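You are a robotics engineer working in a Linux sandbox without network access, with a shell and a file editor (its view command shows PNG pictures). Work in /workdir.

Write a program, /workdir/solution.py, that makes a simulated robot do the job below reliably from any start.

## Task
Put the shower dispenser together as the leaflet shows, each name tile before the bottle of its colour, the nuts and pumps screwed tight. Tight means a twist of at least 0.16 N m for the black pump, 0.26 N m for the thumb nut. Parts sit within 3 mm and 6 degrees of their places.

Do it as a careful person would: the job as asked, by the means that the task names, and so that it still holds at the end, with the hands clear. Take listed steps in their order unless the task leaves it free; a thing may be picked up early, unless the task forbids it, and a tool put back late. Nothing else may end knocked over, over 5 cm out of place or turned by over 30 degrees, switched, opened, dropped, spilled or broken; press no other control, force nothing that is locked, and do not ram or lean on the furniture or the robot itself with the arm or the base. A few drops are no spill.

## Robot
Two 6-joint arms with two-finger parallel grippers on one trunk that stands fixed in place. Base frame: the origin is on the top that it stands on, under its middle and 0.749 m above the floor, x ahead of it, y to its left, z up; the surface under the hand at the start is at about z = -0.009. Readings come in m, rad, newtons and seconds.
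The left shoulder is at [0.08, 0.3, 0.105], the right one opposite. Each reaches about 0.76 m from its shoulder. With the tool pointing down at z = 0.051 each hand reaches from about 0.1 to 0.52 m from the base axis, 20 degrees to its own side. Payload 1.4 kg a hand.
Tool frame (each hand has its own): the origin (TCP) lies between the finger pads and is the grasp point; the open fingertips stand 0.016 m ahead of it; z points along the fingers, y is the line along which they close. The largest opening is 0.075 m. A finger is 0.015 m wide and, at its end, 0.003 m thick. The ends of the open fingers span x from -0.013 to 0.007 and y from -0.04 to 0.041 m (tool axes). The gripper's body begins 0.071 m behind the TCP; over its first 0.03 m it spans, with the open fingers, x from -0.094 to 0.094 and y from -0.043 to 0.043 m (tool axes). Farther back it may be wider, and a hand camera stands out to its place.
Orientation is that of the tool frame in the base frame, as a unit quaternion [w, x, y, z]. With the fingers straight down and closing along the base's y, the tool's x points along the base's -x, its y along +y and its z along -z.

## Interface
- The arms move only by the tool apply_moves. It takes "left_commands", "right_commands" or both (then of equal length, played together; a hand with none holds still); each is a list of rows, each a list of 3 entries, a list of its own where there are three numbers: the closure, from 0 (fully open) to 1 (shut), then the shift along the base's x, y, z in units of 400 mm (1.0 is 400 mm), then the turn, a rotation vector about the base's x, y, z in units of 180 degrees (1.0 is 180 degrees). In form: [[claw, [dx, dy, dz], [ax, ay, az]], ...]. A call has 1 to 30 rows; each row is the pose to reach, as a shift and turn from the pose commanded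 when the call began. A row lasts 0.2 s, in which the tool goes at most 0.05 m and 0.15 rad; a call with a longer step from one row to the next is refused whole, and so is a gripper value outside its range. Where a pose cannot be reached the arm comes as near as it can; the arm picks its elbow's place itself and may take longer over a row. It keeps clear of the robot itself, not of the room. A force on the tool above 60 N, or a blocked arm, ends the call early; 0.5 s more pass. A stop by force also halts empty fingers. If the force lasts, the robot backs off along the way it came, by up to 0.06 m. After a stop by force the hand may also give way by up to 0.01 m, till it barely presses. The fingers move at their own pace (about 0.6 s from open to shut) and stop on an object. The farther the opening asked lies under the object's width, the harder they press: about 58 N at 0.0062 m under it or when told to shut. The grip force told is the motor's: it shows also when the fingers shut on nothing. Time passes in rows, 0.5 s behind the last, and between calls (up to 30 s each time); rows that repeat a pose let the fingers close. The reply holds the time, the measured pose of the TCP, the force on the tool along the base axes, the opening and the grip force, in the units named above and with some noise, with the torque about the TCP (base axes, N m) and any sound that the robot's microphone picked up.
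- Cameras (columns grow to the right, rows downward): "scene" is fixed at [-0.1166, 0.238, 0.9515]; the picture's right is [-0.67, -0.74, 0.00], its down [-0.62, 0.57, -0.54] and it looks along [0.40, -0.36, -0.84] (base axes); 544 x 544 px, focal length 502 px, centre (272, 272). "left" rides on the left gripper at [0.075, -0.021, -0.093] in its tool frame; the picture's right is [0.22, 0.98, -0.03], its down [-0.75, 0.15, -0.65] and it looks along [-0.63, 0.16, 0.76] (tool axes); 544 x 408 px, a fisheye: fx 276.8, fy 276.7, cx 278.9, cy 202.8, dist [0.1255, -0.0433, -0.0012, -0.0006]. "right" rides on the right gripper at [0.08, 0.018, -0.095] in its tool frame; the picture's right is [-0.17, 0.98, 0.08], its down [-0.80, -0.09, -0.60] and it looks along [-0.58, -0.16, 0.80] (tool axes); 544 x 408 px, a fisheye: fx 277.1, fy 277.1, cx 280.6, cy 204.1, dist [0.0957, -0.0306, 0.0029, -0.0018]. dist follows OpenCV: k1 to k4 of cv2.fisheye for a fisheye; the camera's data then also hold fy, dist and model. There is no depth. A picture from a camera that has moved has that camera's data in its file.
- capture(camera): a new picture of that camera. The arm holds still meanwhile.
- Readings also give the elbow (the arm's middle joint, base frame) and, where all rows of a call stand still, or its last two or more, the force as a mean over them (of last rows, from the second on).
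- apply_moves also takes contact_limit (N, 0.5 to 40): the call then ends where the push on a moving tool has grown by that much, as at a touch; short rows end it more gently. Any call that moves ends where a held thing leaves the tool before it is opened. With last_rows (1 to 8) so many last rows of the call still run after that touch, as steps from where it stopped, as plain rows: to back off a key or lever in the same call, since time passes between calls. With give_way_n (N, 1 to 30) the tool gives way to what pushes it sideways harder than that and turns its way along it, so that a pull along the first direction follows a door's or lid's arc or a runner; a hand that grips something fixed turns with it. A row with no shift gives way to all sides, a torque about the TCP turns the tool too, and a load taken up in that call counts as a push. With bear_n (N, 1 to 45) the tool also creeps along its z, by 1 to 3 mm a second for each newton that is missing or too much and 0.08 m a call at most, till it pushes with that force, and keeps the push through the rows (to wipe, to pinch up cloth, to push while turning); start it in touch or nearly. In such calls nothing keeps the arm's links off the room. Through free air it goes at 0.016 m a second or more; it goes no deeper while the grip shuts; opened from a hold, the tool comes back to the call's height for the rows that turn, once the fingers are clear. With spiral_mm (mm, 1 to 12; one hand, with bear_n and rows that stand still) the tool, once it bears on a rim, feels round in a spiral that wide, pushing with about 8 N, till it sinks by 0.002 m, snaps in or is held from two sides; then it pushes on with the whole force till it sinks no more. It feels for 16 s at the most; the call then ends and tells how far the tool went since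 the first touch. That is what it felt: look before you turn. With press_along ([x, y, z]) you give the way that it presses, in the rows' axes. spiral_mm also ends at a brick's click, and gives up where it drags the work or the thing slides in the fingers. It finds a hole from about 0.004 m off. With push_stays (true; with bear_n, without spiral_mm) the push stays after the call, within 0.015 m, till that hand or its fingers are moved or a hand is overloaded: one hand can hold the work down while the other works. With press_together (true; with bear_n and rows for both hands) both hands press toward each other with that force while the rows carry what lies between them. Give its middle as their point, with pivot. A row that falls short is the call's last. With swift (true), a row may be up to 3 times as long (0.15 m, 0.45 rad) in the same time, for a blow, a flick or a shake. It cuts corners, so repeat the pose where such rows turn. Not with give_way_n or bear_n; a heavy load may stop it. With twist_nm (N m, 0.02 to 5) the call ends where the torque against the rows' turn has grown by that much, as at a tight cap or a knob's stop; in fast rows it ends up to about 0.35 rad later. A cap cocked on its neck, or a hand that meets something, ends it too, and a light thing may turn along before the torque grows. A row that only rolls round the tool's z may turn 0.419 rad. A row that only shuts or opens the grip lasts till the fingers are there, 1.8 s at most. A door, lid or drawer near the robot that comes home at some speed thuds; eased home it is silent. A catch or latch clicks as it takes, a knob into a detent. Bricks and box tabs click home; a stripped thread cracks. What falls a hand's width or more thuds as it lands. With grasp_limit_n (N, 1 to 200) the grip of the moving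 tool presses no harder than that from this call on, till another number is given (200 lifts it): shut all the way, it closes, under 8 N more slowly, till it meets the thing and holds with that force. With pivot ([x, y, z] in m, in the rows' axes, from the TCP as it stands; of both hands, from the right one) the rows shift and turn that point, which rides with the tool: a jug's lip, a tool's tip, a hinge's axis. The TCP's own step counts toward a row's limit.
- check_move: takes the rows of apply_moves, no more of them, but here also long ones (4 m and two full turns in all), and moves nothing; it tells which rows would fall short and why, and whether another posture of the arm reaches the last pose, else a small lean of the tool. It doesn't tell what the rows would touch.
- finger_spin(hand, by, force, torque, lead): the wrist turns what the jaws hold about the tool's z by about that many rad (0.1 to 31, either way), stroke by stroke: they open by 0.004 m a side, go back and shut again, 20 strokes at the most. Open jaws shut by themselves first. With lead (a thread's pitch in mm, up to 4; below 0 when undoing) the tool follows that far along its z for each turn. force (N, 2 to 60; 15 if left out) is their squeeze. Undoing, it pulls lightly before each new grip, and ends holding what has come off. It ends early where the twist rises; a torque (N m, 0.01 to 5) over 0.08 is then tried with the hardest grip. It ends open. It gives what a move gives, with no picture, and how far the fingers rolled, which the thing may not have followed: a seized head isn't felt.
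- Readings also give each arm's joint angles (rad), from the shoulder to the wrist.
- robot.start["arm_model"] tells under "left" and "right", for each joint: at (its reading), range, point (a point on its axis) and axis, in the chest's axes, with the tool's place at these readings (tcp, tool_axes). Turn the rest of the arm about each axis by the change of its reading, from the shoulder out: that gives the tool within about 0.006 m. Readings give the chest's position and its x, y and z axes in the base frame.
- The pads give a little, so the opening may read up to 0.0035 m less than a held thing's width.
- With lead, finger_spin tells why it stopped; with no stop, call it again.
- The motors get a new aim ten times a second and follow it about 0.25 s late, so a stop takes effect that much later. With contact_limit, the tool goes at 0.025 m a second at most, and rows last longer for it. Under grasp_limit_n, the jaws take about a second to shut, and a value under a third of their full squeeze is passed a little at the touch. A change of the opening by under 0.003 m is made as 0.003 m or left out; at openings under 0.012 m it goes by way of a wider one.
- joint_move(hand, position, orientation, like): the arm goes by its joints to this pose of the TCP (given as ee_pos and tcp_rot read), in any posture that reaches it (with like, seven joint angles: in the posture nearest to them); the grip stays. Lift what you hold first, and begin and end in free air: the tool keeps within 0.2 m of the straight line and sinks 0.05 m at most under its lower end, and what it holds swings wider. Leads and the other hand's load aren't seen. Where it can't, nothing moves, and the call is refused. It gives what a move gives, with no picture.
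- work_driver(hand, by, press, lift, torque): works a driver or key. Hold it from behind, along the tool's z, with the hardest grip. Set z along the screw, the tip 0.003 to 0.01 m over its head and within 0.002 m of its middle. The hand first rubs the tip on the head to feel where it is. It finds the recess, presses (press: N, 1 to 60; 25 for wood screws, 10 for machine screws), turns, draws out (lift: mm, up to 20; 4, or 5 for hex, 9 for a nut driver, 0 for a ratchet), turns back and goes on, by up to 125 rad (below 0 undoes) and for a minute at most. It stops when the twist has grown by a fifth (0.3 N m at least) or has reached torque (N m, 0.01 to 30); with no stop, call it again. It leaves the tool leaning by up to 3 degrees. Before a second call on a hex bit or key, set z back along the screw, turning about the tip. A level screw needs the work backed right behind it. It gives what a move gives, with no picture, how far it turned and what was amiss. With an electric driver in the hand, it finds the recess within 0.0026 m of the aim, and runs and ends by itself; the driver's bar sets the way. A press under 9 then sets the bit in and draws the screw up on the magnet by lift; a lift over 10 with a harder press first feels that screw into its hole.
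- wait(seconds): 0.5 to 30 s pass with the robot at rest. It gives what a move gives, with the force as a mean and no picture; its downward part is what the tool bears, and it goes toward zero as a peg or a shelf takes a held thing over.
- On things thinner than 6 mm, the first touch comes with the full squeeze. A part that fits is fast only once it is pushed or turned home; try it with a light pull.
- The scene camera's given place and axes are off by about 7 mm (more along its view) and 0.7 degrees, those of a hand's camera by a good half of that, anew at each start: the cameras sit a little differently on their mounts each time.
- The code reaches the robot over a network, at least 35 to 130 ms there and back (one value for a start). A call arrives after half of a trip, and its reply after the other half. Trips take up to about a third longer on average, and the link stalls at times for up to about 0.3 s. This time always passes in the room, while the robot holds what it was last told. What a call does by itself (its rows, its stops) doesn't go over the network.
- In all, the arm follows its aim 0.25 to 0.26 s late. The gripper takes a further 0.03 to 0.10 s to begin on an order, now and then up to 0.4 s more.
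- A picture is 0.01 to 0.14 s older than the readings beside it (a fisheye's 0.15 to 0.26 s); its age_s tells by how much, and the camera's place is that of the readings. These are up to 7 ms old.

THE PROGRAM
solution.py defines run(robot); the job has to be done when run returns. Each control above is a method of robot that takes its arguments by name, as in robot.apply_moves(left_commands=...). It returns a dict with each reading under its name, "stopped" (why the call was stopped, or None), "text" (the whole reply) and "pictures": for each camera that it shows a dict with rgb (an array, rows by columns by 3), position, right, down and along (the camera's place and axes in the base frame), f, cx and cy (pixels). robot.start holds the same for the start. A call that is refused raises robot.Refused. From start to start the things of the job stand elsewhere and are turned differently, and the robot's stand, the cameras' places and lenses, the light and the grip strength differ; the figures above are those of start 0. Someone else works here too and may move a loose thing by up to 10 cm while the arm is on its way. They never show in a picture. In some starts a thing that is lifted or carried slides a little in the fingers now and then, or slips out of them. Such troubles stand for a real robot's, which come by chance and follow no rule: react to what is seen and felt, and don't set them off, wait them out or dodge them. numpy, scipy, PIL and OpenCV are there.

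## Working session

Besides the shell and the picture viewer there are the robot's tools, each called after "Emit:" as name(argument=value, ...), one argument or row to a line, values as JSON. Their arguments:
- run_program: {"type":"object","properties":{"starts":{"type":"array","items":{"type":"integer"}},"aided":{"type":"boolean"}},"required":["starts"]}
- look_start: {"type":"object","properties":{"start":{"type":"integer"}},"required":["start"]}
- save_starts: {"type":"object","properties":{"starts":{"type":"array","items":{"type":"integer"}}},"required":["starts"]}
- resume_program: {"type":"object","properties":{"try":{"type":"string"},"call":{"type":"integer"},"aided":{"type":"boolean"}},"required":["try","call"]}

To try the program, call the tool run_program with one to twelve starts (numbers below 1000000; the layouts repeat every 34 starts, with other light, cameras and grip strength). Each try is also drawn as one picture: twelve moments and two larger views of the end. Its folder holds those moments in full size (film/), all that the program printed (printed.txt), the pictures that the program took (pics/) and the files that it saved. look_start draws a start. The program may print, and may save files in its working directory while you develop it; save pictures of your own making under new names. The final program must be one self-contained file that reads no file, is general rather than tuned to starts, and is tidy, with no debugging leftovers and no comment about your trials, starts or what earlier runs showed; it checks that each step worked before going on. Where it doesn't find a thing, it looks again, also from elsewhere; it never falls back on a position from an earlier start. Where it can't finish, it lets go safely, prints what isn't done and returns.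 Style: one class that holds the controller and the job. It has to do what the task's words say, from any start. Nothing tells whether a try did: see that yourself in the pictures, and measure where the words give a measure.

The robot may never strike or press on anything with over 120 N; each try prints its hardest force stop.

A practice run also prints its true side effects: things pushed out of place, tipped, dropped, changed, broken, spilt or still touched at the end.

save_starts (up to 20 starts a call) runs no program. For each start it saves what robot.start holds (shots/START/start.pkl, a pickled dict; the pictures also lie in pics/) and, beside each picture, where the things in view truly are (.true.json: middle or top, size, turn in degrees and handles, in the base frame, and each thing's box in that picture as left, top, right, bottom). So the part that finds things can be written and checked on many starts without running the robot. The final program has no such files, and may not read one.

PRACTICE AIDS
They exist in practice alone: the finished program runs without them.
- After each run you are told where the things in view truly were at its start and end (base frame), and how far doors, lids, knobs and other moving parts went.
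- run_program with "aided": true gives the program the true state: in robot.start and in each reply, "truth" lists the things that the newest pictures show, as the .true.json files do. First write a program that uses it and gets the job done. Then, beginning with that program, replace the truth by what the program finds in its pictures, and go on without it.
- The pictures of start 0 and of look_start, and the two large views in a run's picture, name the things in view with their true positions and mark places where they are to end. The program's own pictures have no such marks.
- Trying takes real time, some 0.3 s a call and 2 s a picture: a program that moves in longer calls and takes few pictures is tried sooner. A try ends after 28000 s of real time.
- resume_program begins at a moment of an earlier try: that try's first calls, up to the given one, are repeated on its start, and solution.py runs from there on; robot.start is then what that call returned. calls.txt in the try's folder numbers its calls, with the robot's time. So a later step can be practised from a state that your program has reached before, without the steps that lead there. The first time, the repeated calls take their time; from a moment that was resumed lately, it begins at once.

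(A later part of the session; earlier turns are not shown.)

```bash
cd /workdir && cat src/45_grips.py src/50_motion.py src/55_paths.py src/65_planning.py
```

```text
# ---------------------------------------------------------------- grips
# turns: the ways round its axis (deg) in which the part is the same to the fingers.
# holds: the height of the point held, the part's width there, how far out on the fingers it lies, the turn
#   (deg) of the fingers round the part, and the hold's cost.
# leans: of the tool against the part's axis (deg), the best one first; above zero the camera is on top.
# back: how far the open hand stands off. lever: how far from its axis the part has to fit.
# mouths: where it may stick on the way down: the height over its seat, the level on the part that sticks, its play.
# tilts: by how much (deg) its top may lean to the stand's front as it goes in.

LIFT = 0.025
GRIPS = {
    "bottle": Record(turns=range(0, 360, 90), tilts=(0,),
                     holds=((0.09, 0.0475, 0, 0, 0), (0.07, 0.0475, 0, 0, 0), (0.05, 0.0475, 0, 0, 0.5)),
                     leans=(0, -85, -70, -55, -40, -30, -20, -10, 15, 30, 45, 60, 80),
                     back=0.055, weight=2.0, lever=0.024, mouths=((0.02, 0, 0.0012),)),
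    "bar": Record(turns=(0, 180), tilts=(0, 2, 4), holds=((0.006, 0.038, 0.008, 0, 0), (0.006, 0.038, 0.0115, 0, 2)),
                  leans=(0, -40, -30, -20, -10, 10, 20, 30, 40),
                  back=0.035, weight=1.5, lever=0.09, mouths=((0.026, 0, 0.0015), (0.016, 0, 0.0011))),
    "nut": Record(turns=range(0, 360, 15), tilts=(0,),
                  holds=((0.0105, 0.026, 0.008, 0, 0), (0.0125, 0.026, 0.008, 0, 0.5)),
                  leans=(0, -50, -40, -30, -20, -10, 10, 20, 35, 50),
                  back=0.035, weight=0.3, lever=0.004, mouths=((0.0034, 0, 0.001),)),
    "pump": Record(turns=range(0, 360, 12), tilts=(0,),
                   holds=((0.011, 0.031, 0.007, 0, 0), (0.005, 0.031, 0.009, 0, 1), (0.014, 0.031, 0.01, 0, 0.7),
                          (-0.03, 0.0044, 0.008, 0, 4), (-0.055, 0.0044, 0.008, 0, 5), (-0.078, 0.0044, 0.008, 0, 7),
                          (0.04, 0.02, 0.009, 0, 8)),
                   leans=(-60, -130, -115, -100, -88, -80, -70, -48, -36, 36, 48, 60, 72, 84, 100, 115, 130),
                   back=0.04, weight=0.2, lever=0.004, mouths=((0.095, TUBE_Z, 0.004), (0.01, 0, 0.0012))),
    "tile": Record(turns=(0, 180), tilts=(0, 3, 6),
                   holds=((0.026, 0.046, 0.007, 90, 0), (0.03, 0.046, 0.009, 90, 0.5), (0.027, 0.046, 0.0138, 90, 2),
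                          (0.028, 0.006, 0.006, 0, 3)),
                   leans=(-35, -85, -75, -60, -45, -25, -15, 0, 15, 25, 35, 45, 55, 70, 85),
                   back=0.035, weight=0.1, lever=0.03, mouths=((0.012, 0, 0.0009),)),
}


def grips_of(part, scale):
    """The ways (hold and lean x turn) to hold the part: the tool's poses in its frame, the widths and the costs."""
    spec, solids = GRIPS[part.kind], part.shape.solids
    ways = np.array([(*hold, lean * DEG) for hold in spec.holds for lean in spec.leans]) * [scale, scale, 1, 1, 1, 1]
    height, width, out, around, cost, lean = ways.T[..., None]
    poses = shift(z=height) @ turn("z", (around + spec.turns) * DEG) @ turn("y", np.pi + lean) @ shift(0.002, 0, -out)
    out_of_sight = 60 * np.maximum(-height * np.sin(lean) - 0.025, 0)
    costs = np.tile(cost + out_of_sight + (np.abs(lean) - np.abs(lean[0])) ** 2, len(spec.turns))
    for row, tools, (level, size, *_) in zip(costs, poses, ways):
        untouched = solids[(solids[:, 0] != 0) | (np.abs(solids[:, 2] - level) > solids[:, 5] + 1e-6)]
        for bodies, opening, margin in ((solids, size + SPARE, 0.003), (untouched, size, 0.0048 * scale)):
            balls = carry(tools, hand_balls(0, opening)).reshape(-1, 4)
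            free = distance_to(bodies, balls[:, :3]) - balls[:, 3]
            row[free.reshape(len(row), -1).min(1) < margin] = np.inf
    return poses, np.broadcast_to(width, costs.shape), costs


def squeeze(free, snug, least, price):
    """The cost of so little room: 5 where it is snug, then up to the price more, and infinite under the least."""
    cost = 5 * snug / np.maximum(free, snug) + price * np.maximum(snug - free, 0) / (snug - least)
    return np.where(free > least, cost, np.inf)


def rise_of(part, scale):
    """How far over its seat the part is lined up."""
    return GRIPS[part.kind].mouths[0][0] * scale + 0.011
# ---------------------------------------------------------------- the job

# How much more twist is given than is asked for.
TWIST_MARGIN = 1.25
PARKED = np.array([0, -0.45, 1.15, 1.33, 0, 0])
# Postures (shoulder to roll) that keep the hand high and near its base, and the swings to look from.
SURVEY = (((-0.1, 1.3, 1.45, -0.8, 1.9), (-1.4, -0.7, 0, 0.7, 1.4)), ((-0.5, 1.9, 1.45, -1.2, 1.7), (1.2, 0, -1.2)),
          ((-0.3, 1.45, 1.45, 0, 0), (-0.8, 0, 0.8)), ((-0.5, 1.9, 1.45, 1.2, -1.7), (1.2, 0, -1.2)),
          ((-0.1, 1.3, 1.45, 0.8, -1.9), (-1.4, -0.7, 0, 0.7, 1.4)))


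class DispenserAssembly:
    """Controls both arms and does the job. A step that doesn't work raises RuntimeError."""

    def __init__(self, robot):
        self.robot = robot
        self.random = np.random.default_rng(0)
        self.arms = [make_arm(robot.start, "left", 1), make_arm(robot.start, "right", -1)]
        self.things = []
        self.stand = self.table = self.order = self.reply = self.move = None
        self.scale = 1.0
        self.read(robot.start)

    # ------------------------------------------------------------ moving

    def read(self, reply):
        """Take in the readings and work out where the hands truly are."""
        self.reply = reply
        for arm in self.arms:
            reading = read_joints(reply, arm.name, arm.side)
            arm.heading = np.clip(arm.heading + (reading[0] - arm.reading[0]) / TRIM_MEAN[10], -1, 1)
            arm.reading = reading
            arm.q = reading + self.error(arm, reading)
            arm.tool = tool_pose(arm.base, arm.q)
            arm.opening = reply[arm.name + "_gripper_width"]
            if arm.part:
                arm.part.pose = arm.tool @ invert(arm.grasp)

    def error(self, arm, q):
        return error_terms(q, arm.heading) @ arm.trim[JOINT_TRIMS]

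    def sag(self, arm, q):
        """How far the joints give under the part that the hand holds."""
        weight = GRIPS[arm.part.kind].weight if arm.part else 0.0
        return -weight * jacobian(arm.base, q, tool_pose(arm.base, q)[:3, 3])[2] / STIFFNESS

    def send(self, arm, aims, **options):
        """Command these true joint angles, one row for each; says whether a limit on the twist ended the move."""
        if not (self.room(arm, np.array(aims)) > -0.15).all():
            raise RuntimeError("a pose is out of reach")
        commands = np.clip([q - self.error(arm, q) - self.sag(arm, q) for q in aims], JOINT_LOW, JOINT_HIGH)
        commands = subdivide([arm.command, *commands], 0.048)
        for first in range(0, len(commands), 30):
            origin, batch = tool_pose(arm.stated_base, arm.command), commands[first:first + 30]
            steps = [gap(origin, pose) for pose in tool_pose(arm.stated_base, batch)]
            rows = [[arm.closure, (step[:3] / 0.4).tolist(), (step[3:] / np.pi).tolist()] for step in steps]
            self.read(self.robot.apply_moves(**{arm.name + "_commands": rows}, **options))
            arm.command, stop = batch[-1], self.reply["stopped"] or ""
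            if stop or "out of reach" in self.reply["text"]:
                self.hold_still(arm)
                if "torque" not in stop and (stop or length(arm.reading - commands[-1]) > 0.08):
                    raise RuntimeError(stop or "the %s arm falls short" % arm.name)
                return bool(stop)
        return False

    def hold_still(self, arm):
        """Make the measured pose the commanded one, which is unknown after a move that has ended early."""
        arm.command = arm.reading
        with contextlib.suppress(self.robot.Refused):
            self.read(self.robot.joint_move(hand=arm.name, position=self.reply[arm.name + "_ee_pos"],
                                            orientation=self.reply[arm.name + "_tcp_rot"],
                                            like=self.reply[arm.name + "_joint angles"]))

    def follow(self, arm, aims):
        """Move through these joint angles, each joint's command leading by its friction."""
        leading = aims + 0.85 * lead_for(arm, np.tanh(np.diff([arm.q, *aims], axis=0) * len(aims) / 0.004))
        self.send(arm, [*leading, leading[-1], leading[-1], aims[-1]])

    def glide(self, arm, goal, step=0.008):
        """Move the tool in a straight line, by step (m) in each row."""
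        self.follow(arm, joint_angles(arm.base, between(arm.tool, goal, step)))

    def settle(self, arm, goal, tolerance=0.001, point=0 * Z, lever=0.03):
        """Coax a few joints at a time through their friction until this point of the tool is where it should be.

        Turns count as at the given lever; what the shoulder alone can make good counts little.
        """
        goal = goal @ shift(*point)
        effect = jacobian(arm.base, arm.q, goal[:3, 3])
        weights = np.diag([1, 1, 0.25, 0.02, 0.02, lever])
        weights[:2, 2] = -effect[:2, 1] / effect[2, 1]
        choices = weights @ effect * JOINT_SETS[:, None]
        for _ in range(9):
            miss = weights @ gap(arm.tool @ shift(*point), goal)
            if np.abs(miss).max() < tolerance:
                return
            steps = np.linalg.pinv(choices) @ miss * JOINT_SETS
            left = np.c_[dot(choices, steps[:, None]) - miss, length(choices * (JERK + 0.1 * np.abs(steps[:, None])))]
            beyond = self.room(arm, arm.q + steps) < min(self.room(arm, arm.q), -0.005) - 1e-4
            step, start = steps[(length(left) + beyond).argmin()], arm.q
            step = step / max(1, length(step) / 0.08)
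            push = step + np.clip(0.2 * step, -0.003, 0.003) + lead_for(arm, np.sign(step))
            self.send(arm, [start + push] * 3 + [start + step])
            lack = np.clip((start + step - arm.q) * np.sign(step), -0.007, 0.007) * [step < 0, step > 0]
            arm.dead_band = np.clip(arm.dead_band + 0.25 * lack, 0.6 * DEAD_BAND, 1.4 * DEAD_BAND)

    def dip(self, arm, depth):
        """Lower or raise the hand by the shoulder alone, which keeps its aim."""
        angle = -depth / jacobian(arm.base, arm.q, arm.tool[:3, 3])[2, 1]
        self.follow(arm, arm.q + np.outer(np.linspace(0, angle, 5)[1:], np.eye(6)[1]))

    def open_to(self, arm, opening, force=200):
        arm.closure = float(np.clip(1 - opening / FULL_OPENING, 0, 1))
        for _ in range(4):
            self.send(arm, [arm.q] * 2, grasp_limit_n=force)
            if abs(arm.opening - opening) < 0.003 or self.reply[arm.name + "_finger_force"] > min(0.8 * force, 25):
                return
    # ------------------------------------------------------------ keeping clear

    def other(self, arm):
        return self.arms[arm is self.arms[0]]

    def besides(self, *excepted):
        return [thing for thing in self.things if not any(thing is other for other in excepted)]

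    def room(self, arm, q):
        """How far the joints are from their limits; negative where they can't take these angles."""
        points, axes, _ = linkage(shift(), q)
        outreach = dot(points[..., 4, :], np.cross(axes[..., 1, :], Z))
        q = q - arm.trim[:6]
        room = np.minimum(np.minimum(q - JOINT_LOW, JOINT_HIGH - q).min(-1) - 0.03, 4 * (outreach - 0.06))
        return np.nan_to_num(room, nan=-1.0)

    def balls(self, arm, q, opening=None):
        """Balls that fill the hand (as it is, or empty with this opening) and the arm, for each row of joint angles."""
        points, axes, tool = linkage(arm.base, q)
        local = hand_balls(arm.side, opening or arm.opening)
        if arm.part and not opening:
            edges = arm.part.shape.edges[::7]
            local = np.r_[local, np.c_[apply(invert(arm.grasp), edges[:, :3]), edges[:, 12]]]
        return carry(tool, local), link_balls(points, axes)

    def clearances(self, arm, q, things, opening=None):
        """For each row of joint angles, the distances (up to 0.04) to each thing, to both arms and to the table.

        With an opening, this looks ahead to an empty hand that works while the other arm is parked.
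        """
        hand, links = self.balls(arm, q, opening)
        balls = np.concatenate([hand, links[:, 2:]], 1)
        posture = PARKED if opening else self.other(arm).q
        others = np.concatenate(self.balls(self.other(arm), posture[None]), 1)[0] + [0, 0, 0, 0.015]
        other = make_thing("robot", shift(), pieces=[cluster(np.r_[others[:-30:5], others[-30:]])])
        columns = [clearance(balls, thing) for thing in [*things, other]]
        spacing = length(hand[:, ::-2, None, :3] - links[:, None, :4, :3]) - hand[:, ::-2, 3:] - links[:, None, :4, 3]
        columns += [spacing.min((1, 2)) - 0.015, (balls[..., 2] - balls[..., 3]).min(1)]
        return np.minimum(np.stack(columns, 1), 0.04)

    def route(self, arm, goal):
        """A clear joint path to the goal: the shortest in a random road map, whose roads are tested as needed."""
        if not self.room(arm, goal) > -0.03:
            raise RuntimeError("a pose is out of reach")
        ends, things = np.array([arm.q, goal]), self.besides(arm.part)
        tightest = self.clearances(arm, ends, things) - 0.002
        least_room = min(0, self.room(arm, ends).min()) - 0.001

        def clear(q):
            away = length(tool_pose(arm.base, q)[:, None, :3, 3] - tool_pose(arm.base, ends)[:, :3, 3])
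            margin = np.minimum((tightest + 6 * berth * away[..., None]).min(1), berth)
            return (self.clearances(arm, q, things) > margin).all(1) & (self.room(arm, q) > least_room)

        for count, berth in ((0, 0.02), (150, 0.02), (400, 0.02), (400, 0.01), (900, 0.005)):
            nodes = self.random.dirichlet([0.4] * 3, count) @ [*ends, PARKED]
            nodes += self.random.normal(size=(count, 6)) * self.random.uniform(0.03, 0.2 + count / 1500, (count, 1))
            nodes = np.vstack([nodes, *arm.trail[:count]])
            nodes = np.r_[ends, nodes[clear(nodes)]]
            roads = length((nodes[:, None] - nodes) * [1, 1, 0.8, 0.6, 0.5, 0.3]) + 0.05
            path = shortest_way(roads ** (1 + count / 1000), lambda pair: clear(subdivide(nodes[pair], 0.008)).all())
            if path:
                arm.trail = [*nodes[path], *arm.trail[:20]]
                return nodes[path]
        raise RuntimeError("there is no clear way for the %s arm" % arm.name)

    def travel(self, arm, goal):
        """Go to these joint angles by a clear way, slowly where it is tight."""
        if not self.other(arm).part and goal is not PARKED:
            self.park(self.other(arm))
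        path, aims = self.route(arm, goal), []
        for leg in zip(path, path[1:]):
            steps = subdivide(leg, 0.004)
            free = self.clearances(arm, steps, self.besides(arm.part)).min(1)
            rows = np.cumsum(0.004 / np.clip(1.1 * np.minimum(free, 0.008 * np.arange(len(free), 0, -1)), 0.008, 1))
            aims.extend(steps[np.flatnonzero(np.diff(np.floor(rows), append=-1))])
        self.follow(arm, np.array(aims))

    def parked(self, arm):
        return np.abs(arm.q - PARKED).max() < 0.1

    def park(self, arm):
        if not self.parked(arm):
            self.travel(arm, PARKED)
    # ------------------------------------------------------------ planning

    def access(self, arm, part, tools, widths, rise):
        """What it costs to take or leave the part with the tool in these poses; infinite where it can't be done.

        The last of the margins to joint limits and to other things may be used up, at a high cost.
        """
        back, things, cost = GRIPS[part.kind].back, self.besides(part), np.full(tools.shape[:-2], np.inf)
        for width in np.unique(widths):
            chosen = (widths == width) & (np.abs(tools[..., 2, 1]) < 0.7) & (tools[..., 2, 2] < 0)
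            chosen[chosen] = self.room(arm, joint_angles(arm.base, tools[chosen])) > 0.01
            poses = tools[chosen]
            stages = [poses @ shift(z=-back * n / 2) for n in range(3)] + [shift(z=rise / n) @ poses for n in (1, 2)]
            q = joint_angles(arm.base, np.array(stages))
            value = squeeze(self.room(arm, q).min(0), 0.01, -0.02, 10) + 8 * poses[:, 2, 1] ** 2
            for angles in q:
                left = np.isfinite(value)
                free = self.clearances(arm, angles[left], things, width + SPARE)
                value[left] += np.where(free[:, -1] > 0.0005, squeeze(free[:, :-1].min(1), 0.0006, -0.015, 40), np.inf)
            cost[chosen] = value
        return cost

    def plan_stroke(self, part):
        """The grip from which a seated part can be turned farthest, and how far that is."""
        grips, widths, liking = grips_of(part, self.scale)
        costs = np.array([self.access(arm, part, part.pose @ grips, widths, 0) for arm in self.arms])
        costs += self.whim(part, costs.shape)
        onward = np.array([np.roll(costs, n, -1) for n in range(costs.shape[-1] // 2 + 1)])
        angles = np.linspace(0, np.pi, len(onward))[1:]
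        costs = np.maximum.accumulate(onward)[1:] + liking + 8 / angles[:, None, None, None]
        steps, arm, way, around = np.unravel_index(costs.argmin(), costs.shape)
        return Record(cost=costs.min(), part=part, arm=self.arms[arm], grip=grips[way, around], width=widths[way, 0],
                      angle=angles[steps])

    def free_spots(self, part, lying):
        """Poses on the bare table in which the part, found in the pose lying, may be put down for a while."""
        x, y, yaw = self.random.uniform((0.1, -0.5, 0), (0.5, 0.5, 2 * np.pi), (600, 3)).T
        rests = rests_of(part.kind, self.scale)
        poses = shift(x, y * np.abs(2 * y)) @ turn("z", yaw) @ rests[-1 if part.kind in ("bar", "tile") else 0]
        if part.kind == "pump":
            poses = poses @ turn("z", self.random.choice([-np.arctan2(lying[2, 1], lying[2, 0]), 1.8, -1.8], len(x)))
        points = part.shape.edges[::7, :3]
        balls = carry(poses, np.c_[points, np.full(len(points), 0.02)])
        inside = np.abs(apply(invert(self.table.pose), poses[:, :3, 3])[:, :2]) < np.array(TABLE_SIZE) / 2 - 0.1
        return poses[np.all([clearance(balls, thing) > 0 for thing in self.besides(part)], 0) & inside.all(1)][:80]

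    def plan(self, part, seat, aside=False):
        """The best next move for a part: to its seat, or (always, if it is to go aside) to a spot on the way there."""
        grips, widths, liking = grips_of(part, self.scale)
        tilts = np.array(GRIPS[part.kind].tilts)
        seated = np.concatenate(seat @ turn("x", tilts[:, None, None] * DEG) @ grips, 1)
        take, fit = (np.array([self.access(arm, part, tools, widths[:, :1], rise) for arm in self.arms]) for tools, rise
                     in ((part.pose @ grips, LIFT), (self.stand.pose @ seated, rise_of(part, self.scale))))
        mouth = (self.stand.pose @ seat @ shift(z=GRIPS[part.kind].mouths[-1][0] + 0.004))[:3, 3]
        eyes = (self.stand.pose @ seated @ self.arms[0].camera)[..., :3, 3].reshape(-1, 3)
        for thing in self.fitted("bottle"):
            fit += hidden_by(thing.shape, thing.pose, mouth, eyes, 0).reshape(fit.shape[1:])
        fit += tilts.repeat(grips.shape[1])
        take, places = take + liking + self.whim(part, take.shape), [None]
        leave = np.broadcast_to(fit.min(-1, keepdims=True), take.shape)[None]
        visit, costs = leave[:0], take + leave + 99 * aside
        for good_enough in (6, 12, 20):
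            if costs.min() < good_enough or costs.min() < take.min() + fit.min() + good_enough - 4:
                break
            useful = np.any([cost < cost.min() + good_enough / 2 for cost in (take, leave[0] + liking)], (0, 1))
            spots = self.free_spots(part, part.pose)
            places.extend(spots)
            visit = np.r_[visit, np.full((len(spots), *take.shape), np.inf)]
            for n, arm in enumerate(self.arms):
                visit[-len(spots):, n, useful] = self.access(arm, part, spots[:, None] @ grips[useful], widths[useful],
                                                             LIFT)
            for _ in range(2):
                onward = (visit + liking + leave.min(0)).min((1, 2, 3), keepdims=True)
                leave = np.r_[leave[:1], visit + onward + 2]
            costs = np.r_[costs[:1], take + leave[1:]]
        place, arm, way, around = np.unravel_index(costs.argmin(), costs.shape)
        return Record(cost=costs.min(), part=part, arm=self.arms[arm], grip=grips[way, around], width=widths[way, 0],
                      spot=places[place], seat=seated[way, fit[arm, way].argmin()] @ invert(grips[way, around]))

    def whim(self, part, shape):
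        """Random costs for each arm and way, so that what has failed is tried differently."""
        return min(2 * part.failures, 6) * self.random.random(shape[:2] + (1,))
```

```bash
cd /workdir && cat src/60_seeing.py src/25_parts.py; cat lg.sh; cat dev/harness.py
```

```text
    # ------------------------------------------------------------ seeing

    def look(self, arm):
        """A picture from the hand's camera, with the camera's true pose."""
        view = make_view(self.robot.capture(camera=arm.name)["pictures"][arm.name])
        view.arm, view.opening, view.reading, view.pose = arm, arm.opening, arm.reading, arm.tool @ arm.camera
        view.terms = error_terms(arm.reading, arm.heading)
        view.free, view.blockers = free_mask(view), [hand_of(self.other(arm))]
        return view

    def viewpoint(self, arm, point, distance, dislike, blockers):
        """Cost and joint angles of a good place to see the point from; dislike rates the directions from it."""
        around, tilt, far, roll, up, aside = self.random.uniform(
            (-np.pi, 0.1, 0.85, -np.pi, -0.45, -0.4), (np.pi, 1.3, 1.6, np.pi, -0.15, 0.4), (2500, 6)).T
        cameras = (shift(*point) @ turn("z", around) @ turn("y", tilt + np.pi) @ shift(z=-far * distance)
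                   @ turn("z", roll) @ turn("x", up) @ turn("y", aside))
        q = joint_angles(arm.base, cameras @ invert(arm.camera))
        cost = far + dislike(unit(cameras[:, :3, 3] - point)) + 0.1 * length(q - arm.q)
        for thing in blockers:
            cost += 2 * hidden_by(thing.shape, thing.pose, point, cameras[:, :3, 3], 0.003)
        fit = np.flatnonzero((self.room(arm, q) > 0) & (np.abs(q[:, 0]) < 1.7))
        fit = fit[self.clearances(arm, q[fit], self.things).min(1) > 0.03]
        return min(((cost[n], arm, q[n]) for n in fit), key=lambda option: option[0], default=(np.inf, arm, PARKED))

    def look_at(self, point, distance, count, excepted=None, arms=None):
        """Pictures of the point from different sides."""
        views = []

        def dislike(ways):
            return (np.arccos(ways[:, 2]) - 0.5) ** 2 + sum(
                np.maximum(0.7 - length(ways - unit(view.pose[:3, 3] - point)), 0) for view in views)

        for _ in range(count):
            options = [self.viewpoint(arm, point, distance, dislike, self.besides(excepted))
                       for arm in arms or self.arms]
            _, arm, q = min(options, key=lambda option: option[0] + 0.4 * self.parked(option[1]))
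            with contextlib.suppress(RuntimeError):
                self.travel(arm, q)
                views.append(self.look(arm))
        return views

    def survey(self, views):
        """Add pictures of the table from high up, from all postures that the walls allow and that are new."""
        for arm in self.arms:
            for q in (np.r_[swing, posture] for posture, swings in SURVEY for swing in swings):
                options = q + arm.trim[:6] - np.outer(np.arange(0, 0.6, 0.1), [arm.side, 0, 0, 0, 0, 0])
                for q in options[self.clearances(arm, options, self.things).min(1) > 0.025][:1]:
                    if all(view.arm is not arm or length(view.reading - q) > 0.3 for view in views):
                        self.travel(arm, q)
                        if arm.opening > 0.016:
                            self.open_to(arm, 0.013)
                        views.append(self.look(arm))

    def refit(self, views, thing, reaches=(0.006, 0.004, 0.003)):
        """Correct the pose of a thing that lies loose, and say what share of its outline is there."""
        blockers = self.besides(thing)
        views = best_views(views, thing, blockers)
        spread = flat(reaches[0], 0.15)
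        if len(views) > 1:
            spread = flat(reaches[0], 0.15, 0.003 if thing.kind in ("pump", "bar", "tile") else 0.001,
                          0.12 if thing.kind == "pump" else 0.005)
        fit = fit_outline(views, thing.shape, thing.pose, spread, reaches, blockers)
        if thing.kind in ("pump", "bottle") and len(views) > 1 and fit.share > 0.25:
            thing.pose = fit.pose
            fit = fit_outline(views, thing.shape, best_roll(views, thing, blockers), spread, reaches, blockers)
        thing.pose = fit.pose
        return min(fit.share, fit.marked_share) if thing.kind == "pump" and len(views) > 1 else fit.share

    def measure_stand(self, views, stand, reaches):
        """Correct the stand's pose and size, and say what share of its outline is there."""
        blockers = self.besides(stand)
        fit = fit_outline(best_views(views, stand, blockers, 12), stand.shape, stand.pose, flat(0.005, 0.05),
                          reaches, blockers, 0.05)
        stand.pose, stand.shape = fit.pose, make_shape([(stand.shape.solids, stand.shape.edges)], fit.factor)
        return fit.share

    def all_of(self, kind):
        return [thing for thing in self.things if thing.kind == kind]

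    def missing(self, kind):
        return STOCK[kind][0] - len(self.all_of(kind))

    def adopt(self, views, kind, poses):
        """Add things of this kind near those of the poses that the views bear out."""
        guesses = [make_thing(kind, pose, self.scale) for pose in poses]
        shares = [self.refit(views, guess) for guess in guesses]
        for share, guess in sorted(zip(shares, guesses), key=lambda pair: -pair[0]):
            core = np.r_[corners_of(guess)[0].mean(0), 0][None, None]
            taken = any(clearance(core, thing)[0] < 0.008 * (thing.kind == kind) for thing in self.things)
            if share > STOCK[kind][1] and self.missing(kind) and not taken:
                guess.redness = redness_of(best_views(views, guess, self.things), guess, self.things)
                self.things.append(guess)

    def search(self, views, kind, ways=1):
        """Look through the views for what is missing of this kind, lying in its usual way or in more ways."""
        if kind == "tile":
            self.adopt(views, kind, [holder.pose @ self.scaled(x, 0, 0.006)
                                     for holder in self.all_of("tile holder") for x in PLACES])
        if self.missing(kind):
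            shape, area = make_thing(kind, None, self.scale).shape, bare_area(self.table, self.things)
            finders = [(likely_poses, 8 * self.missing(kind))] + [(poses_by_darkness, 8)] * (kind == "pump")
            self.adopt(views, kind, [pose for rest in rests_of(kind, self.scale)[:ways] for finder, count in finders
                                     for pose in finder(views, shape, rest, (0, 2 * np.pi), area, self.things, count)])

    def scaled(self, x, y, z):
        return shift(x * self.scale, y * self.scale, z * self.scale)

    def find_stand(self, views):
        """Find the stand, and round it the table and the room that the arms may use."""
        self.things = robot_fixtures(self.arms)
        area = bare_area(None, self.things)
        guesses = [make_thing("stand", pose, scale) for scale in (0.95, 1.05) for pose in likely_poses(
            views, make_thing("stand", None, scale).shape, shift(), FACING, area, self.things, 2)]
        shares = [self.measure_stand(views, guess, (0.012, 0.006, 0.004, 0.003)) for guess in guesses]
        if max(shares) < STOCK["stand"][1]:
            raise RuntimeError("the stand is not to be seen")
        self.stand, self.table = guesses[np.argmax(shares)], make_thing("table", None)
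        area = np.hypot(MAP_X[:, None] - self.stand.pose[0, 3], MAP_Y - self.stand.pose[1, 3]) < 0.1
        self.table.pose = likely_poses(views, self.table.shape, shift(), FACING, area, self.things, 1)[0]
        self.things += [self.stand, make_thing("walls", self.table.pose)]

    def recalibrate(self, views):
        calibrate(self.arms, views, (8, 3))
        self.read(self.reply)
        self.measure_stand(views, self.stand, (0.008, 0.004, 0.002, 0.002))
        self.scale = self.stand.shape.radius / make_thing("stand", None).shape.radius

    def take_stock(self):
        """Calibrate the arms, read the leaflet and find all things."""
        sides = [box((0, side * 1.59, 0), (2, 2, 2), 9) for side in (1, -1)]
        self.things, views = robot_fixtures(self.arms) + [make_thing("walls", shift(), pieces=sides)], []
        for arm in self.arms:
            path = np.array([arm.q, arm.q, arm.q, PARKED])
            path[1:3, 1:4] = (0, 1.3, 1.45), PARKED[1:4]
            self.follow(arm, subdivide(path, 0.04))
        self.survey(views)
        calibrate(self.arms, views, (32, 10))
        self.read(self.reply)
        self.find_stand(views)
        self.survey(views)
        self.recalibrate(views)
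        fit = fit_leaflet(views, self.table, self.things)
        leaflet = make_thing("leaflet", fit.pose, fit.factor)
        self.order = colour_order(best_views(views, leaflet, self.things), leaflet, self.things)
        self.things.append(leaflet)
        for kind in STOCK:
            self.search(views, kind, 1 + (kind == "pump holder"))
        self.things += [make_thing("bar rest", shift(*bar.pose[:2, 3]) @ turn("z", yaw_of(bar.pose)), self.scale)
                        for bar in self.all_of("bar")]
        for arm in self.arms[::-1]:
            for swing, reach in ((0.3, 0.3), (-0.2, 0.42), (-0.8, 0.42), (-0.9, 0.25)):
                spot = arm.base @ turn("z", swing * arm.side) @ shift(reach, 0, -0.1)
                views += self.look_at(spot[:3, 3], 0.2, 2, arms=[arm])
        self.recalibrate(views)
        for thing in self.besides(self.stand):
            if thing.kind in STOCK:
                thing.shape = make_thing(thing.kind, None, self.scale).shape
                self.refit(views, thing, (0.008, 0.004, 0.003))
        for kind in STOCK:
            self.search(views, kind, 2)

    def loose(self, kind):
        return [thing for thing in self.all_of(kind) if thing.seat is None]

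    def fitted(self, *kinds):
        return [thing for thing in self.things if thing.kind in kinds and thing.seat is not None]

    def inspect(self, kind, views):
        """Look closely at the loose parts of this kind whose poses are in doubt, and forget those that aren't there."""
        for part in self.loose(kind):
            if not part.inspected:
                close = self.look_at(centre_of(part), 0.14 + part.shape.radius, 3, part)
                part.inspected = self.refit(close, part, (0.008, 0.004, 0.002)) > 0.9 * STOCK[kind][1]
                if not part.inspected:
                    self.things = self.besides(part)
                    views += close

    def locate(self, kind):
        """Make sure where the parts of this kind are; seek missing ones nearby, then from above, then from low down."""
        views = []
        self.inspect(kind, views)
        for stage in range(not views, 5):
            if not self.missing(kind) or (stage and self.loose(kind) and kind in THREADS):
                return
            if stage:
                self.survey(views)
            spots = [centre_of(thing) for thing in self.all_of("pump holder") + [self.stand]] * (stage == 2)
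            spots += list(self.random.uniform((0.05, -0.65, 0), (0.6, 0.65, 0), (8 * (stage > 2), 3)))
            for spot in spots:
                views += self.look_at(spot * [1, 1, 0] + 0.02 * Z, 0.27, 5 if stage == 2 else 2)
            self.search(views, kind, 2)
            self.inspect(kind, views)
        if self.missing(kind):
            raise RuntimeError("a %s is nowhere to be seen" % kind)

    def fit_stand(self, views, pose, reaches):
        """The fit of the stand, together with the bottles and the bar in it, near this pose."""
        parts = self.fitted("bottle", "bar")
        shape = make_shape([moved(self.stand.shape, 0 * Z)] + [moved(part.shape, part.seat[:3, 3]) for part in parts])
        level = shift(*pose[:2, 3]) @ turn("z", yaw_of(pose))
        return fit_outline(views, shape, level, flat(reaches[0] / 3, 2 * reaches[0], 0.001, 0.002), reaches,
                           self.besides(self.stand, *parts))

    def see_stand(self, views, mark=None):
        """The stand's pose as the views show it; shifted so that the mark, a part in it, fits best."""
        fit = self.fit_stand(views, self.stand.pose, (0.006, 0.003, 0.002, 0.001))
        if fit.count > 80 and fit.share < 0.2:
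            raise RuntimeError("the stand is not where it was")
        seat = mark.seat if mark else shift()
        mark = mark or self.stand
        return fit_outline(views, mark.shape, fit.pose @ seat, flat(0.0007, 0.003 * (mark is self.stand), 0),
                           (0.002, 0.001), self.besides(mark)).pose @ invert(seat)

    def set_stand(self, pose):
        self.stand.pose = pose
        for part in self.fitted(*SEATS):
            part.pose = pose @ part.seat

    def relocate_stand(self):
        """Find the stand again, in case that it has been moved."""
        views, reaches = self.look_at(centre_of(self.stand), 0.3, 4, self.stand), (0.02, 0.012, 0.006, 0.003)
        fit = self.fit_stand(views, self.stand.pose, reaches)
        if fit.share < 0.45:
            self.survey(views)
            others = self.besides(self.stand, *self.fitted(*SEATS))
            poses = likely_poses(views, self.stand.shape, shift(), FACING, bare_area(self.table, others), others, 6)
            fit = max(fit, *(self.fit_stand(views, pose, reaches) for pose in poses), key=lambda fit: fit.share)
        self.set_stand(fit.pose)
# ---------------------------------------------------------------- the dispenser
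# Nominal sizes; one common scale is measured on the stand. The stand's x runs from
# left to right, its y from the name tiles to the bottles. A part's origin is the
# middle of its underside (for a pump, of its collar's).

PITCH, ROW_Y, SLOT_Y, POST_X = 0.075, 0.016, -0.04, 0.13
FLOOR_Z, PLATE_Z, POST_Z, STUD_Z = 0.008, 0.028, 0.114, 0.13
BODY_Z, NECK_Z, BAR_Z, NUT_Z, COLLAR_Z, TUBE_Z, TILE_Z = 0.105, 0.132, 0.006, 0.015, 0.019, -0.085, 0.034
TABLE_SIZE, LEAFLET_SIZE, LEAFLET_SLOPE = (1.3, 0.85), (0.42, 0.3), 60 * DEG
PLACES = (-PITCH, 0, PITCH)
# The range of turns in which a thing's front faces the robot.
FACING = (-165 * DEG, -15 * DEG)
# Where step 2 shows the three bottles, in parts of the leaflet's half width and of its height.
LEAFLET_BOTTLES = np.array([(-0.32, 0.685, 0), (-0.228, 0.675, 0), (-0.135, 0.665, 0)])
# For each kind of thing: how many there are, and what share of its outline must be seen.
STOCK = {"stand": (1, 0.55), "pump holder": (1, 0.2), "tile holder": (1, 0.35), "bar": (1, 0.56),
         "bottle": (3, 0.42), "tile": (3, 0.35), "pump": (3, 0.38), "nut": (2, 0.33)}

# Where the parts come to rest in the stand, in the order of the leaflet.
SEATS = {"bottle": [(x, ROW_Y, FLOOR_Z) for x in PLACES], "bar": [(0, ROW_Y, POST_Z)],
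         "nut": [(x, ROW_Y, 0.1266) for x in (-POST_X, POST_X)], "pump": [(x, ROW_Y, 0.13) for x in (0, -PITCH, PITCH)],
         "tile": [(x, SLOT_Y, 0.016) for x in PLACES]}
THREADS = {"nut": Record(turns=6.9, travel=0.0066, torque=0.26), "pump": Record(turns=1.7, travel=0.005, torque=0.16)}


def pieces_of(kind):
    if kind == "stand":
        pieces = [box((0, 0, PLATE_Z / 2), (0.3, 0.11, PLATE_Z), 0.009)]
        for x in PLACES:
            pieces += [recess((x, ROW_Y, PLATE_Z), 0.0497, 0.0497, 0.0085),
                       recess((x, SLOT_Y, PLATE_Z), 0.0475, 0.0074, 0.008)]
        for x in (-POST_X, POST_X):
            pieces += [cylinder(x, ROW_Y, PLATE_Z, POST_Z, 0.007, 0.01, ends=()),
                       cylinder(x, ROW_Y, POST_Z, STUD_Z, 0.003, 0.005, ends=())]
        return pieces
    if kind == "bottle":
        return [box((0, 0, BODY_Z / 2), (0.0475, 0.0475, BODY_Z), 0.0062, 0.0035),
                cylinder(0, 0, BODY_Z, NECK_Z, 0.0108, 0.0052, ends=()), rim(NECK_Z * Z, 0.0075, count=36)]
    if kind == "bar":
        return ([box((0, 0, BAR_Z / 2), (0.29, 0.038, BAR_Z), 0.009)]
                + [rim((x, 0, BAR_Z), 0.0128, contrast=ANY) for x in PLACES]
                + [rim((x, 0, BAR_Z), 0.004, count=8) for x in (-POST_X, POST_X)])
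    if kind == "nut":
        return [cylinder(0, 0, 0.0035, NUT_Z, 0.013, 0.004, YELLOW, count=32), rim(NUT_Z * Z, 0.003, count=10),
                cylinder(0, 0, 0, 0.0035, 0.008, 0.004, YELLOW, (-1,))]
    if kind == "pump":
        return [cylinder(0, 0, 0, COLLAR_Z, 0.0155, 0.004, DARK), cylinder(0, 0, 0.033, 0.046, 0.01, 0.004, DARK),
                cylinder(0, 0, COLLAR_Z, 0.033, 0.0045, 0.014, ends=()),
                cylinder(0, 0, TUBE_Z, 0, 0.0022, 0.005, ANY, (-1,), 6),
                box((0.019, 0, 0.04), (0.022, 0.007, 0.007), 0.005, 0.002, DARK)]
    if kind == "tile":
        return [box((0, 0, TILE_Z / 2), (0.046, 0.006, TILE_Z), 0.003)]
    if kind == "tile holder":
        return [box((0, 0, 0.008), (0.22, 0.05, 0.016), 0.008, contrast=YELLOW)]
    if kind == "pump holder":
        return [box(centre, size, 0.01, contrast=YELLOW) for centre, size in (
            ((0, 0, 0.004), (0.21, 0.08, 0.008)), ((0, 0, 0.095), (0.21, 0.05, 0.01)),
            ((-0.1, 0, 0.05), (0.01, 0.05, 0.1)), ((0.1, 0, 0.05), (0.01, 0.05, 0.1)))]
    if kind == "bar rest":
        return [box((x, 0, 0.006), (0.02, 0.05, 0.012), 1) for x in (-0.09, 0.09)]
    if kind == "table":
        return [(box((0, 0, -0.02), TABLE_SIZE + (0.04,), 1)[0], recess(0 * Z, *TABLE_SIZE, 0.02, ANY)[1])]
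    if kind == "walls":
        return [box(centre, (2, 2, 2), 9) for centre in ((-1.8, 0, 0), (1.75, 0, 0), (0, 1.42, 0))]
    behind = box((0, LEAFLET_SIZE[1] / 2, -0.05), LEAFLET_SIZE + (0.1,), 1)[0]
    return [(behind, recess((0, LEAFLET_SIZE[1] / 2, 0), *LEAFLET_SIZE, 0.01, LIGHT)[1])]


def rests_of(kind, scale):
    """The ways in which a thing may lie on the table, the usual one first."""
    return {
        "bottle": [shift(), shift(z=0.024 * scale) @ turn("y", 90 * DEG)],
        "bar": [shift(z=0.012 * scale), shift()],
        "nut": [shift(), shift(z=0.013 * scale) @ turn("y", 90 * DEG)],
        "pump": [shift(z=0.018 * scale) @ turn("y", -98 * DEG), shift(z=0.024 * scale) @ turn("y", -92 * DEG)],
        "tile": [shift(z=0.003 * scale) @ turn("x", 90 * DEG), shift()],
        "pump holder": [shift(), shift(z=0.105 * scale) @ turn("y", 90 * DEG)],
    }.get(kind, [shift()])


def make_thing(kind, pose, scale=1.0, pieces=None):
    """A thing in the room. Once it is fitted, seat is its pose in the stand's frame."""
    return Record(kind=kind, pose=pose, shape=make_shape(pieces or pieces_of(kind), scale), seat=None,
                  inspected=False, failures=0, turned=0.0, tight=kind not in THREADS)


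def hand_of(arm):
    """The gripper, as a thing that hides others."""
    fingers = [box((x, sign * (arm.opening + thick) / 2, z), (0.012 - 2 * x, thick, size), 1) for sign in (1, -1)
               for x, z, thick, size in ((-0.006, 0.008, 0.006, 0.018), (-0.017, -0.014, 0.012, 0.028))]
    return make_thing("robot", arm.tool, pieces=fingers + [box((-0.04, 0, -0.13), (0.092, 0.08, 0.204), 1),
                                                           box((0.05, 0, -0.115), (0.12, 0.07, 0.05), 1)])


def robot_fixtures(arms):
    """The scene camera's pole and the arms' feet."""
    ends = [cylinder(x, 0, bottom, top, radius, 1) for x, bottom, top, radius in (
        (0, 0, 0.065, 0.058), (0, 0, 0.12, 0.044), (-0.155, 0.52, 1, 0.07))]
    foot = [box((0, 0, -0.1), (0.08, 0.204, 0.03), 1), cylinder(0, 0, -0.1, 0.03, 0.06, 1)]
    return [make_thing("robot", shift(), pieces=ends),
            make_thing("robot", shift(z=0.105) @ turn("y", -0.346), pieces=[cylinder(0, 0, 0, 0.46, 0.027, 1)]),
            *(make_thing("robot", arm.base, pieces=foot) for arm in arms)]
# lg.sh RUN_startK [from-call] [to-call] [exclude-regex]
awk -v a=${2:-0} -v b=${3:-99999} '{ if ($1+0>0) n=$1+0; if (n>=a && n<=b) print }' /workdir/runs/$1/log.txt | grep -v "${4:-zzzz}" | sed 's/out of reach, approached as far as the arm can//; s/-0\.0\b/0/g; s/\b0\.0\b/0/g' | cut -c1-150
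from core import *
import traceback
class Rec:
    """robot proxy: counts calls, logs them to log.txt, keeps truth"""
    def __init__(s,r,n=0): s.r=r;s.start=r.start;s.Refused=r.Refused;s.n=n;s.T={};s.f=open('log.txt','a',buffering=1);s.note(r.start);s.clock=0
    def note(s,o):
        for t in o.get('truth') or []:
            for k in list(s.T):
                if k[0]==t['name'] and (t['name'] not in('black pump','thumb nut') or length(np.array(k[1])-t['centre'])<.02):
                    if length(np.array(k[1])-t['centre'])>.004 and any(w in k[0] for w in('holder','rest','leaflet','stand')): s.log('   MOVED',k[0],k[1],t['centre'],'call',s.n)
                    del s.T[k]
        for t in o.get('truth') or []: s.T[t['name'],tuple(t['centre'])]=t
        if 'truth' in o: s.now=o['truth']
    def log(s,*a): print(*a,file=s.f)
    def __getattr__(s,k):
        def f(**kw):
            if os.path.exists('/workdir/STOP'): raise SystemExit
            s.n+=1
            try: o=getattr(s.r,k)(**kw)
            except s.Refused as e: s.log('   #%d REFUSED'%s.n,k,e);raise
            s.note(o);s.clock=o.get('clock',s.clock)
            x=[l for l in o.get('text','').split('\n') if l and not l.startswith(('left_','right_','clock','chest','left joints','right joints'))]
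            x=[l for l in x if k!='capture' and not (l.startswith('Ran ') and len(l)<22) and 'joints allow' not in l and 'torque grew' not in l]
            if x: s.log('   #%d'%s.n,k,' | '.join(x)[:400])
            F=max(length(np.array(o.get(a+'_contact_force',[0.]))) for a in('left','right'))
            if F>14: s.log('   FORCE %.0f call %d'%(F,s.n))
            return o
        return f
def fmt(g): return '[%s | %s]'%(' '.join('%.1f'%x for x in g[:3]*1e3),' '.join('%.1f'%x for x in g[3:]/DEG))
class Job(DispenserAssembly):
    quick=False
    def log(s,*a): s.robot.log('%d t%.0f'%(s.robot.n,s.robot.clock),*a)
    def save(s,tag,extra=None):
        r=s.robot;s.robot=None;s.reply={k:v for k,v in s.reply.items() if k!='pictures'};s.extra=extra
        pickle.dump((s,r.n,r.T),open('ck_%04d_%s.pkl'%(r.n,tag),'wb'));s.robot=r;s.extra=None
    def shot(s,view,things,tag):
        im=gam(cv2.resize(np.ascontiguousarray(view.rgb[...,::-1]),None,fx=1.5,fy=1.5,interpolation=cv2.INTER_CUBIC))
        for th in things:
            t=outline(view,th.shape,th.pose,s.besides(th))
            for p,a in zip(t.pixels,agreement(t)): cv2.circle(im,tuple(np.round((1.5*p+.25)*4).astype(int)),4,(0,int(255*a),int(255*(1-a))),-1,cv2.LINE_AA,2)
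        cv2.imwrite('o_%04d_%s.jpg'%(s.robot.n,tag),im)
    def off(s,th):
        T=[t for t in getattr(s.robot,'now',[]) if KEY[th.kind] in t['name']]
        if not T: return ''
        t=min(T,key=lambda t:length(centre_of(th)[:2]-t['centre'][:2]));return 'true off %.0f tilt %.0f/%.0f'%(1e3*length(centre_of(th)[:2]-t['centre'][:2]),t['tilt'],np.arccos(min(th.pose[2,2],1))/DEG)
    def refit(s,views,thing,*a,**k):
        p=thing.pose;r=super().refit(views,thing,*a,**k)
        if 0<len(views)<4:
            s.log('refit%d'%len(views),thing.kind,'%.2f'%r,fmt(gap(p,thing.pose)),s.off(thing))
            for i,v in enumerate(views):
                if len(views)==1 or r<.5: s.shot(v,[thing],'refit%d'%i)
        return r
    def see_held(s,arm,views,*a):
        p=arm.part.pose;r=super().see_held(arm,views,*a);T=invert(arm.tool);s.log('held %.2f'%r,fmt(gap(T@p,T@arm.part.pose)))
        for v,tag in zip(views,('held','side')): s.shot(v,[t for t in s.things if t is s.stand or t.seat is not None or t is arm.part],tag)
        return r
    def fit_stand(s,views,*a):
        r=super().fit_stand(views,*a);s.log('stand%d %.2f n%d'%(len(views),r.share,r.count),fmt(gap(s.stand.pose,r.pose)),'z %.1f'%(r.pose[2,3]*1e3))
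        if r.share<.3 and r.count>60: p=s.stand.pose;s.set_stand(r.pose);s.shot(views[0],[t for t in s.things if t is s.stand or t.seat is not None],'stand');s.set_stand(p)
        return r
    def settle(s,arm,goal,tolerance=.001,point=0*Z,*a):
        n=s.robot.n;P=shift(*point);g=gap(goal@P,arm.tool@P);super().settle(arm,goal,tolerance,point,*a);s.log('settle',s.robot.n-n,fmt(g),'->',fmt(gap(goal@P,arm.tool@P)))
    def send(s,arm,aims,**k):
        q=arm.q;r=super().send(arm,aims,**k);who=sys._getframe(1).f_code.co_name
        if who=='follow': who=sys._getframe(2).f_code.co_name
        if who in('settle','dip','glide'): pickle.dump((who,arm.name,arm.part.kind if arm.part else '',q,np.array(aims[-2]),np.array(aims[-1]),arm.q,s.sag(arm,q),s.robot.n),open('pulses.pkl','ab'))
        return r
    def over(s,arm,seat,tag,fresh=True):
        if fresh and s.robot.T: s.look(arm)
        s.log(tag,fmt(gap(seat,invert(s.stand.pose)@arm.part.pose)),s.truth(KEY[arm.part.kind],seat))
    def sight(s,arm,seat,*a):
        h=s.height_over(arm,seat);super().sight(arm,seat,*a);s.over(arm,seat,'OVER kin %.1f'%(h*1e3),False);s.pecks+=1
    pecks=0
    def peck(s,arm,seat,mouth,*a):
        s.pecks=0;r=super().peck(arm,seat,mouth,*a);s.log('PECK',arm.part.kind,'mouth %.1f'%(mouth*1e3),s.pecks,r);return r
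    def insert(s,arm,*a):
        r=super().insert(arm,*a)
        if not r: s.log('RETRY',arm.part.kind)
        return r
    def take(s,m,*a):
        s.log('take' if hasattr(m,'angle') else 'TAKE',m.part.kind,m.arm.name,'cost %.1f lean %.0f w%.0f'%(m.cost,np.arctan2(m.grip[2,0],-m.grip[2,2])/DEG,m.width*1e3),m.part.pose[:3,3],'angle %.0f'%(m.angle/DEG) if hasattr(m,'angle') else 'spot %s'%m.spot[:2,3] if m.spot is not None else '')
        if not hasattr(m,'angle'): s.save('take',m)
        super().take(m,*a);s.log('width %.1f of %.1f'%(m.arm.opening*1e3,m.width*1e3))
    def stroke(s,m):
        r=super().stroke(m);s.log('stroke',m.part.kind,'%.2f'%(m.part.turned/2/np.pi),'RESISTED'*r,s.truth(KEY[m.part.kind],m.part.seat));return r
    def screw(s,part):
        if s.quick and part.kind=='nut':
            m=s.plan_stroke(part);s.stroke(m);s.stroke(m);part.tight=True;return
        super().screw(part);s.log('TIGHT',part.kind,'%.2f'%(part.turned/2/np.pi))
    def confirm(s,part):
        seat=part.seat
        try: super().confirm(part)
        finally: s.log('SEATED' if part.seat is not None else 'UNSEATED',s.truth(KEY[part.kind],seat),'want foot %.0f'%(1e3*(seat[2,3]+part.shape.low[2])))
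    patience=3;mishaps=0
    def complete(s,kind):
        s.mishaps=0
        try: super().complete(kind)
        except (TimeoutError,RuntimeError):
            s.log('GIVEUP',kind)
            if kind in('bottle','bar'): raise RuntimeError('gave up')
            s.free_hands()
    def relocate_stand(s):
        s.mishaps+=1
        if s.mishaps>=s.patience: raise TimeoutError
        super().relocate_stand()
    def advance(s,kind):
        try: super().advance(kind)
        except Exception as e: s.log('MISHAP',kind,e,'@',' '.join(f.name for f in traceback.extract_tb(e.__traceback__) if f.filename.endswith('sol.py')));s.save('mishap');raise
    def free_hands(s):
        try: super().free_hands()
        except Exception as e: s.log('MISHAP free',e);s.save('mishap');raise
    def search(s,views,kind,*a):
        n=s.missing(kind);super().search(views,kind,*a)
        if n and (s.missing(kind) or s.stocked): s.log('SEARCH',kind,len(views),'missing',n,'->',s.missing(kind))
        if n and s.stocked: s.save('search',views)
    stocked=False
    def take_stock(s):
        super().take_stock();s.stocked=True;s.save('stock');s.log('STOCK s=%.3f cpu %.0f'%(s.scale,time.process_time()),s.order,report(s,list(s.robot.T.values())) if s.robot.T else '')
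    def run(s):
        try: super().run()
        finally: s.log('END cpu %.0f'%time.process_time(),{k:s.left_to_do(k) for k in SEATS if s.left_to_do(k)});s.save('end')
    def truth(s,name,seat):
        """true pose in the true stand's frame (mm), relative to the seat"""
        T=list(s.robot.T.values());st=[t for t in T if 'stand' in t['name']];N=[t for t in getattr(s.robot,'now',[]) if name in t['name']]
        if not st or not N: return ''
        st=st[0];S=invert(shift(*st['centre'][:2],st['foot_top_z'][0])@turn('z',st['yaw']*DEG)@shift(*seat[:2,3]));P=lambda t:apply(S,np.array([t['centre']]))[0,:2]
        t=min(N,key=lambda t:length(P(t)));return '%s (%.0f %.0f) foot %.0f yaw %.0f tilt %.0f'%(t['name'].replace('name ',''),*P(t)*1e3,1e3*(t['foot_top_z'][0]-st['foot_top_z'][0]),t['yaw']-st['yaw'],t['tilt'])
def load(ck): return pickle.load(open(sorted(glob.glob('/workdir/runs/'+ck))[0],'rb'))
def begin(robot,ck=None):
    if ck is None: return Job(Rec(robot))
    j,n,T=load(ck);j.robot=Rec(robot,n);j.robot.T=T
    return j
```

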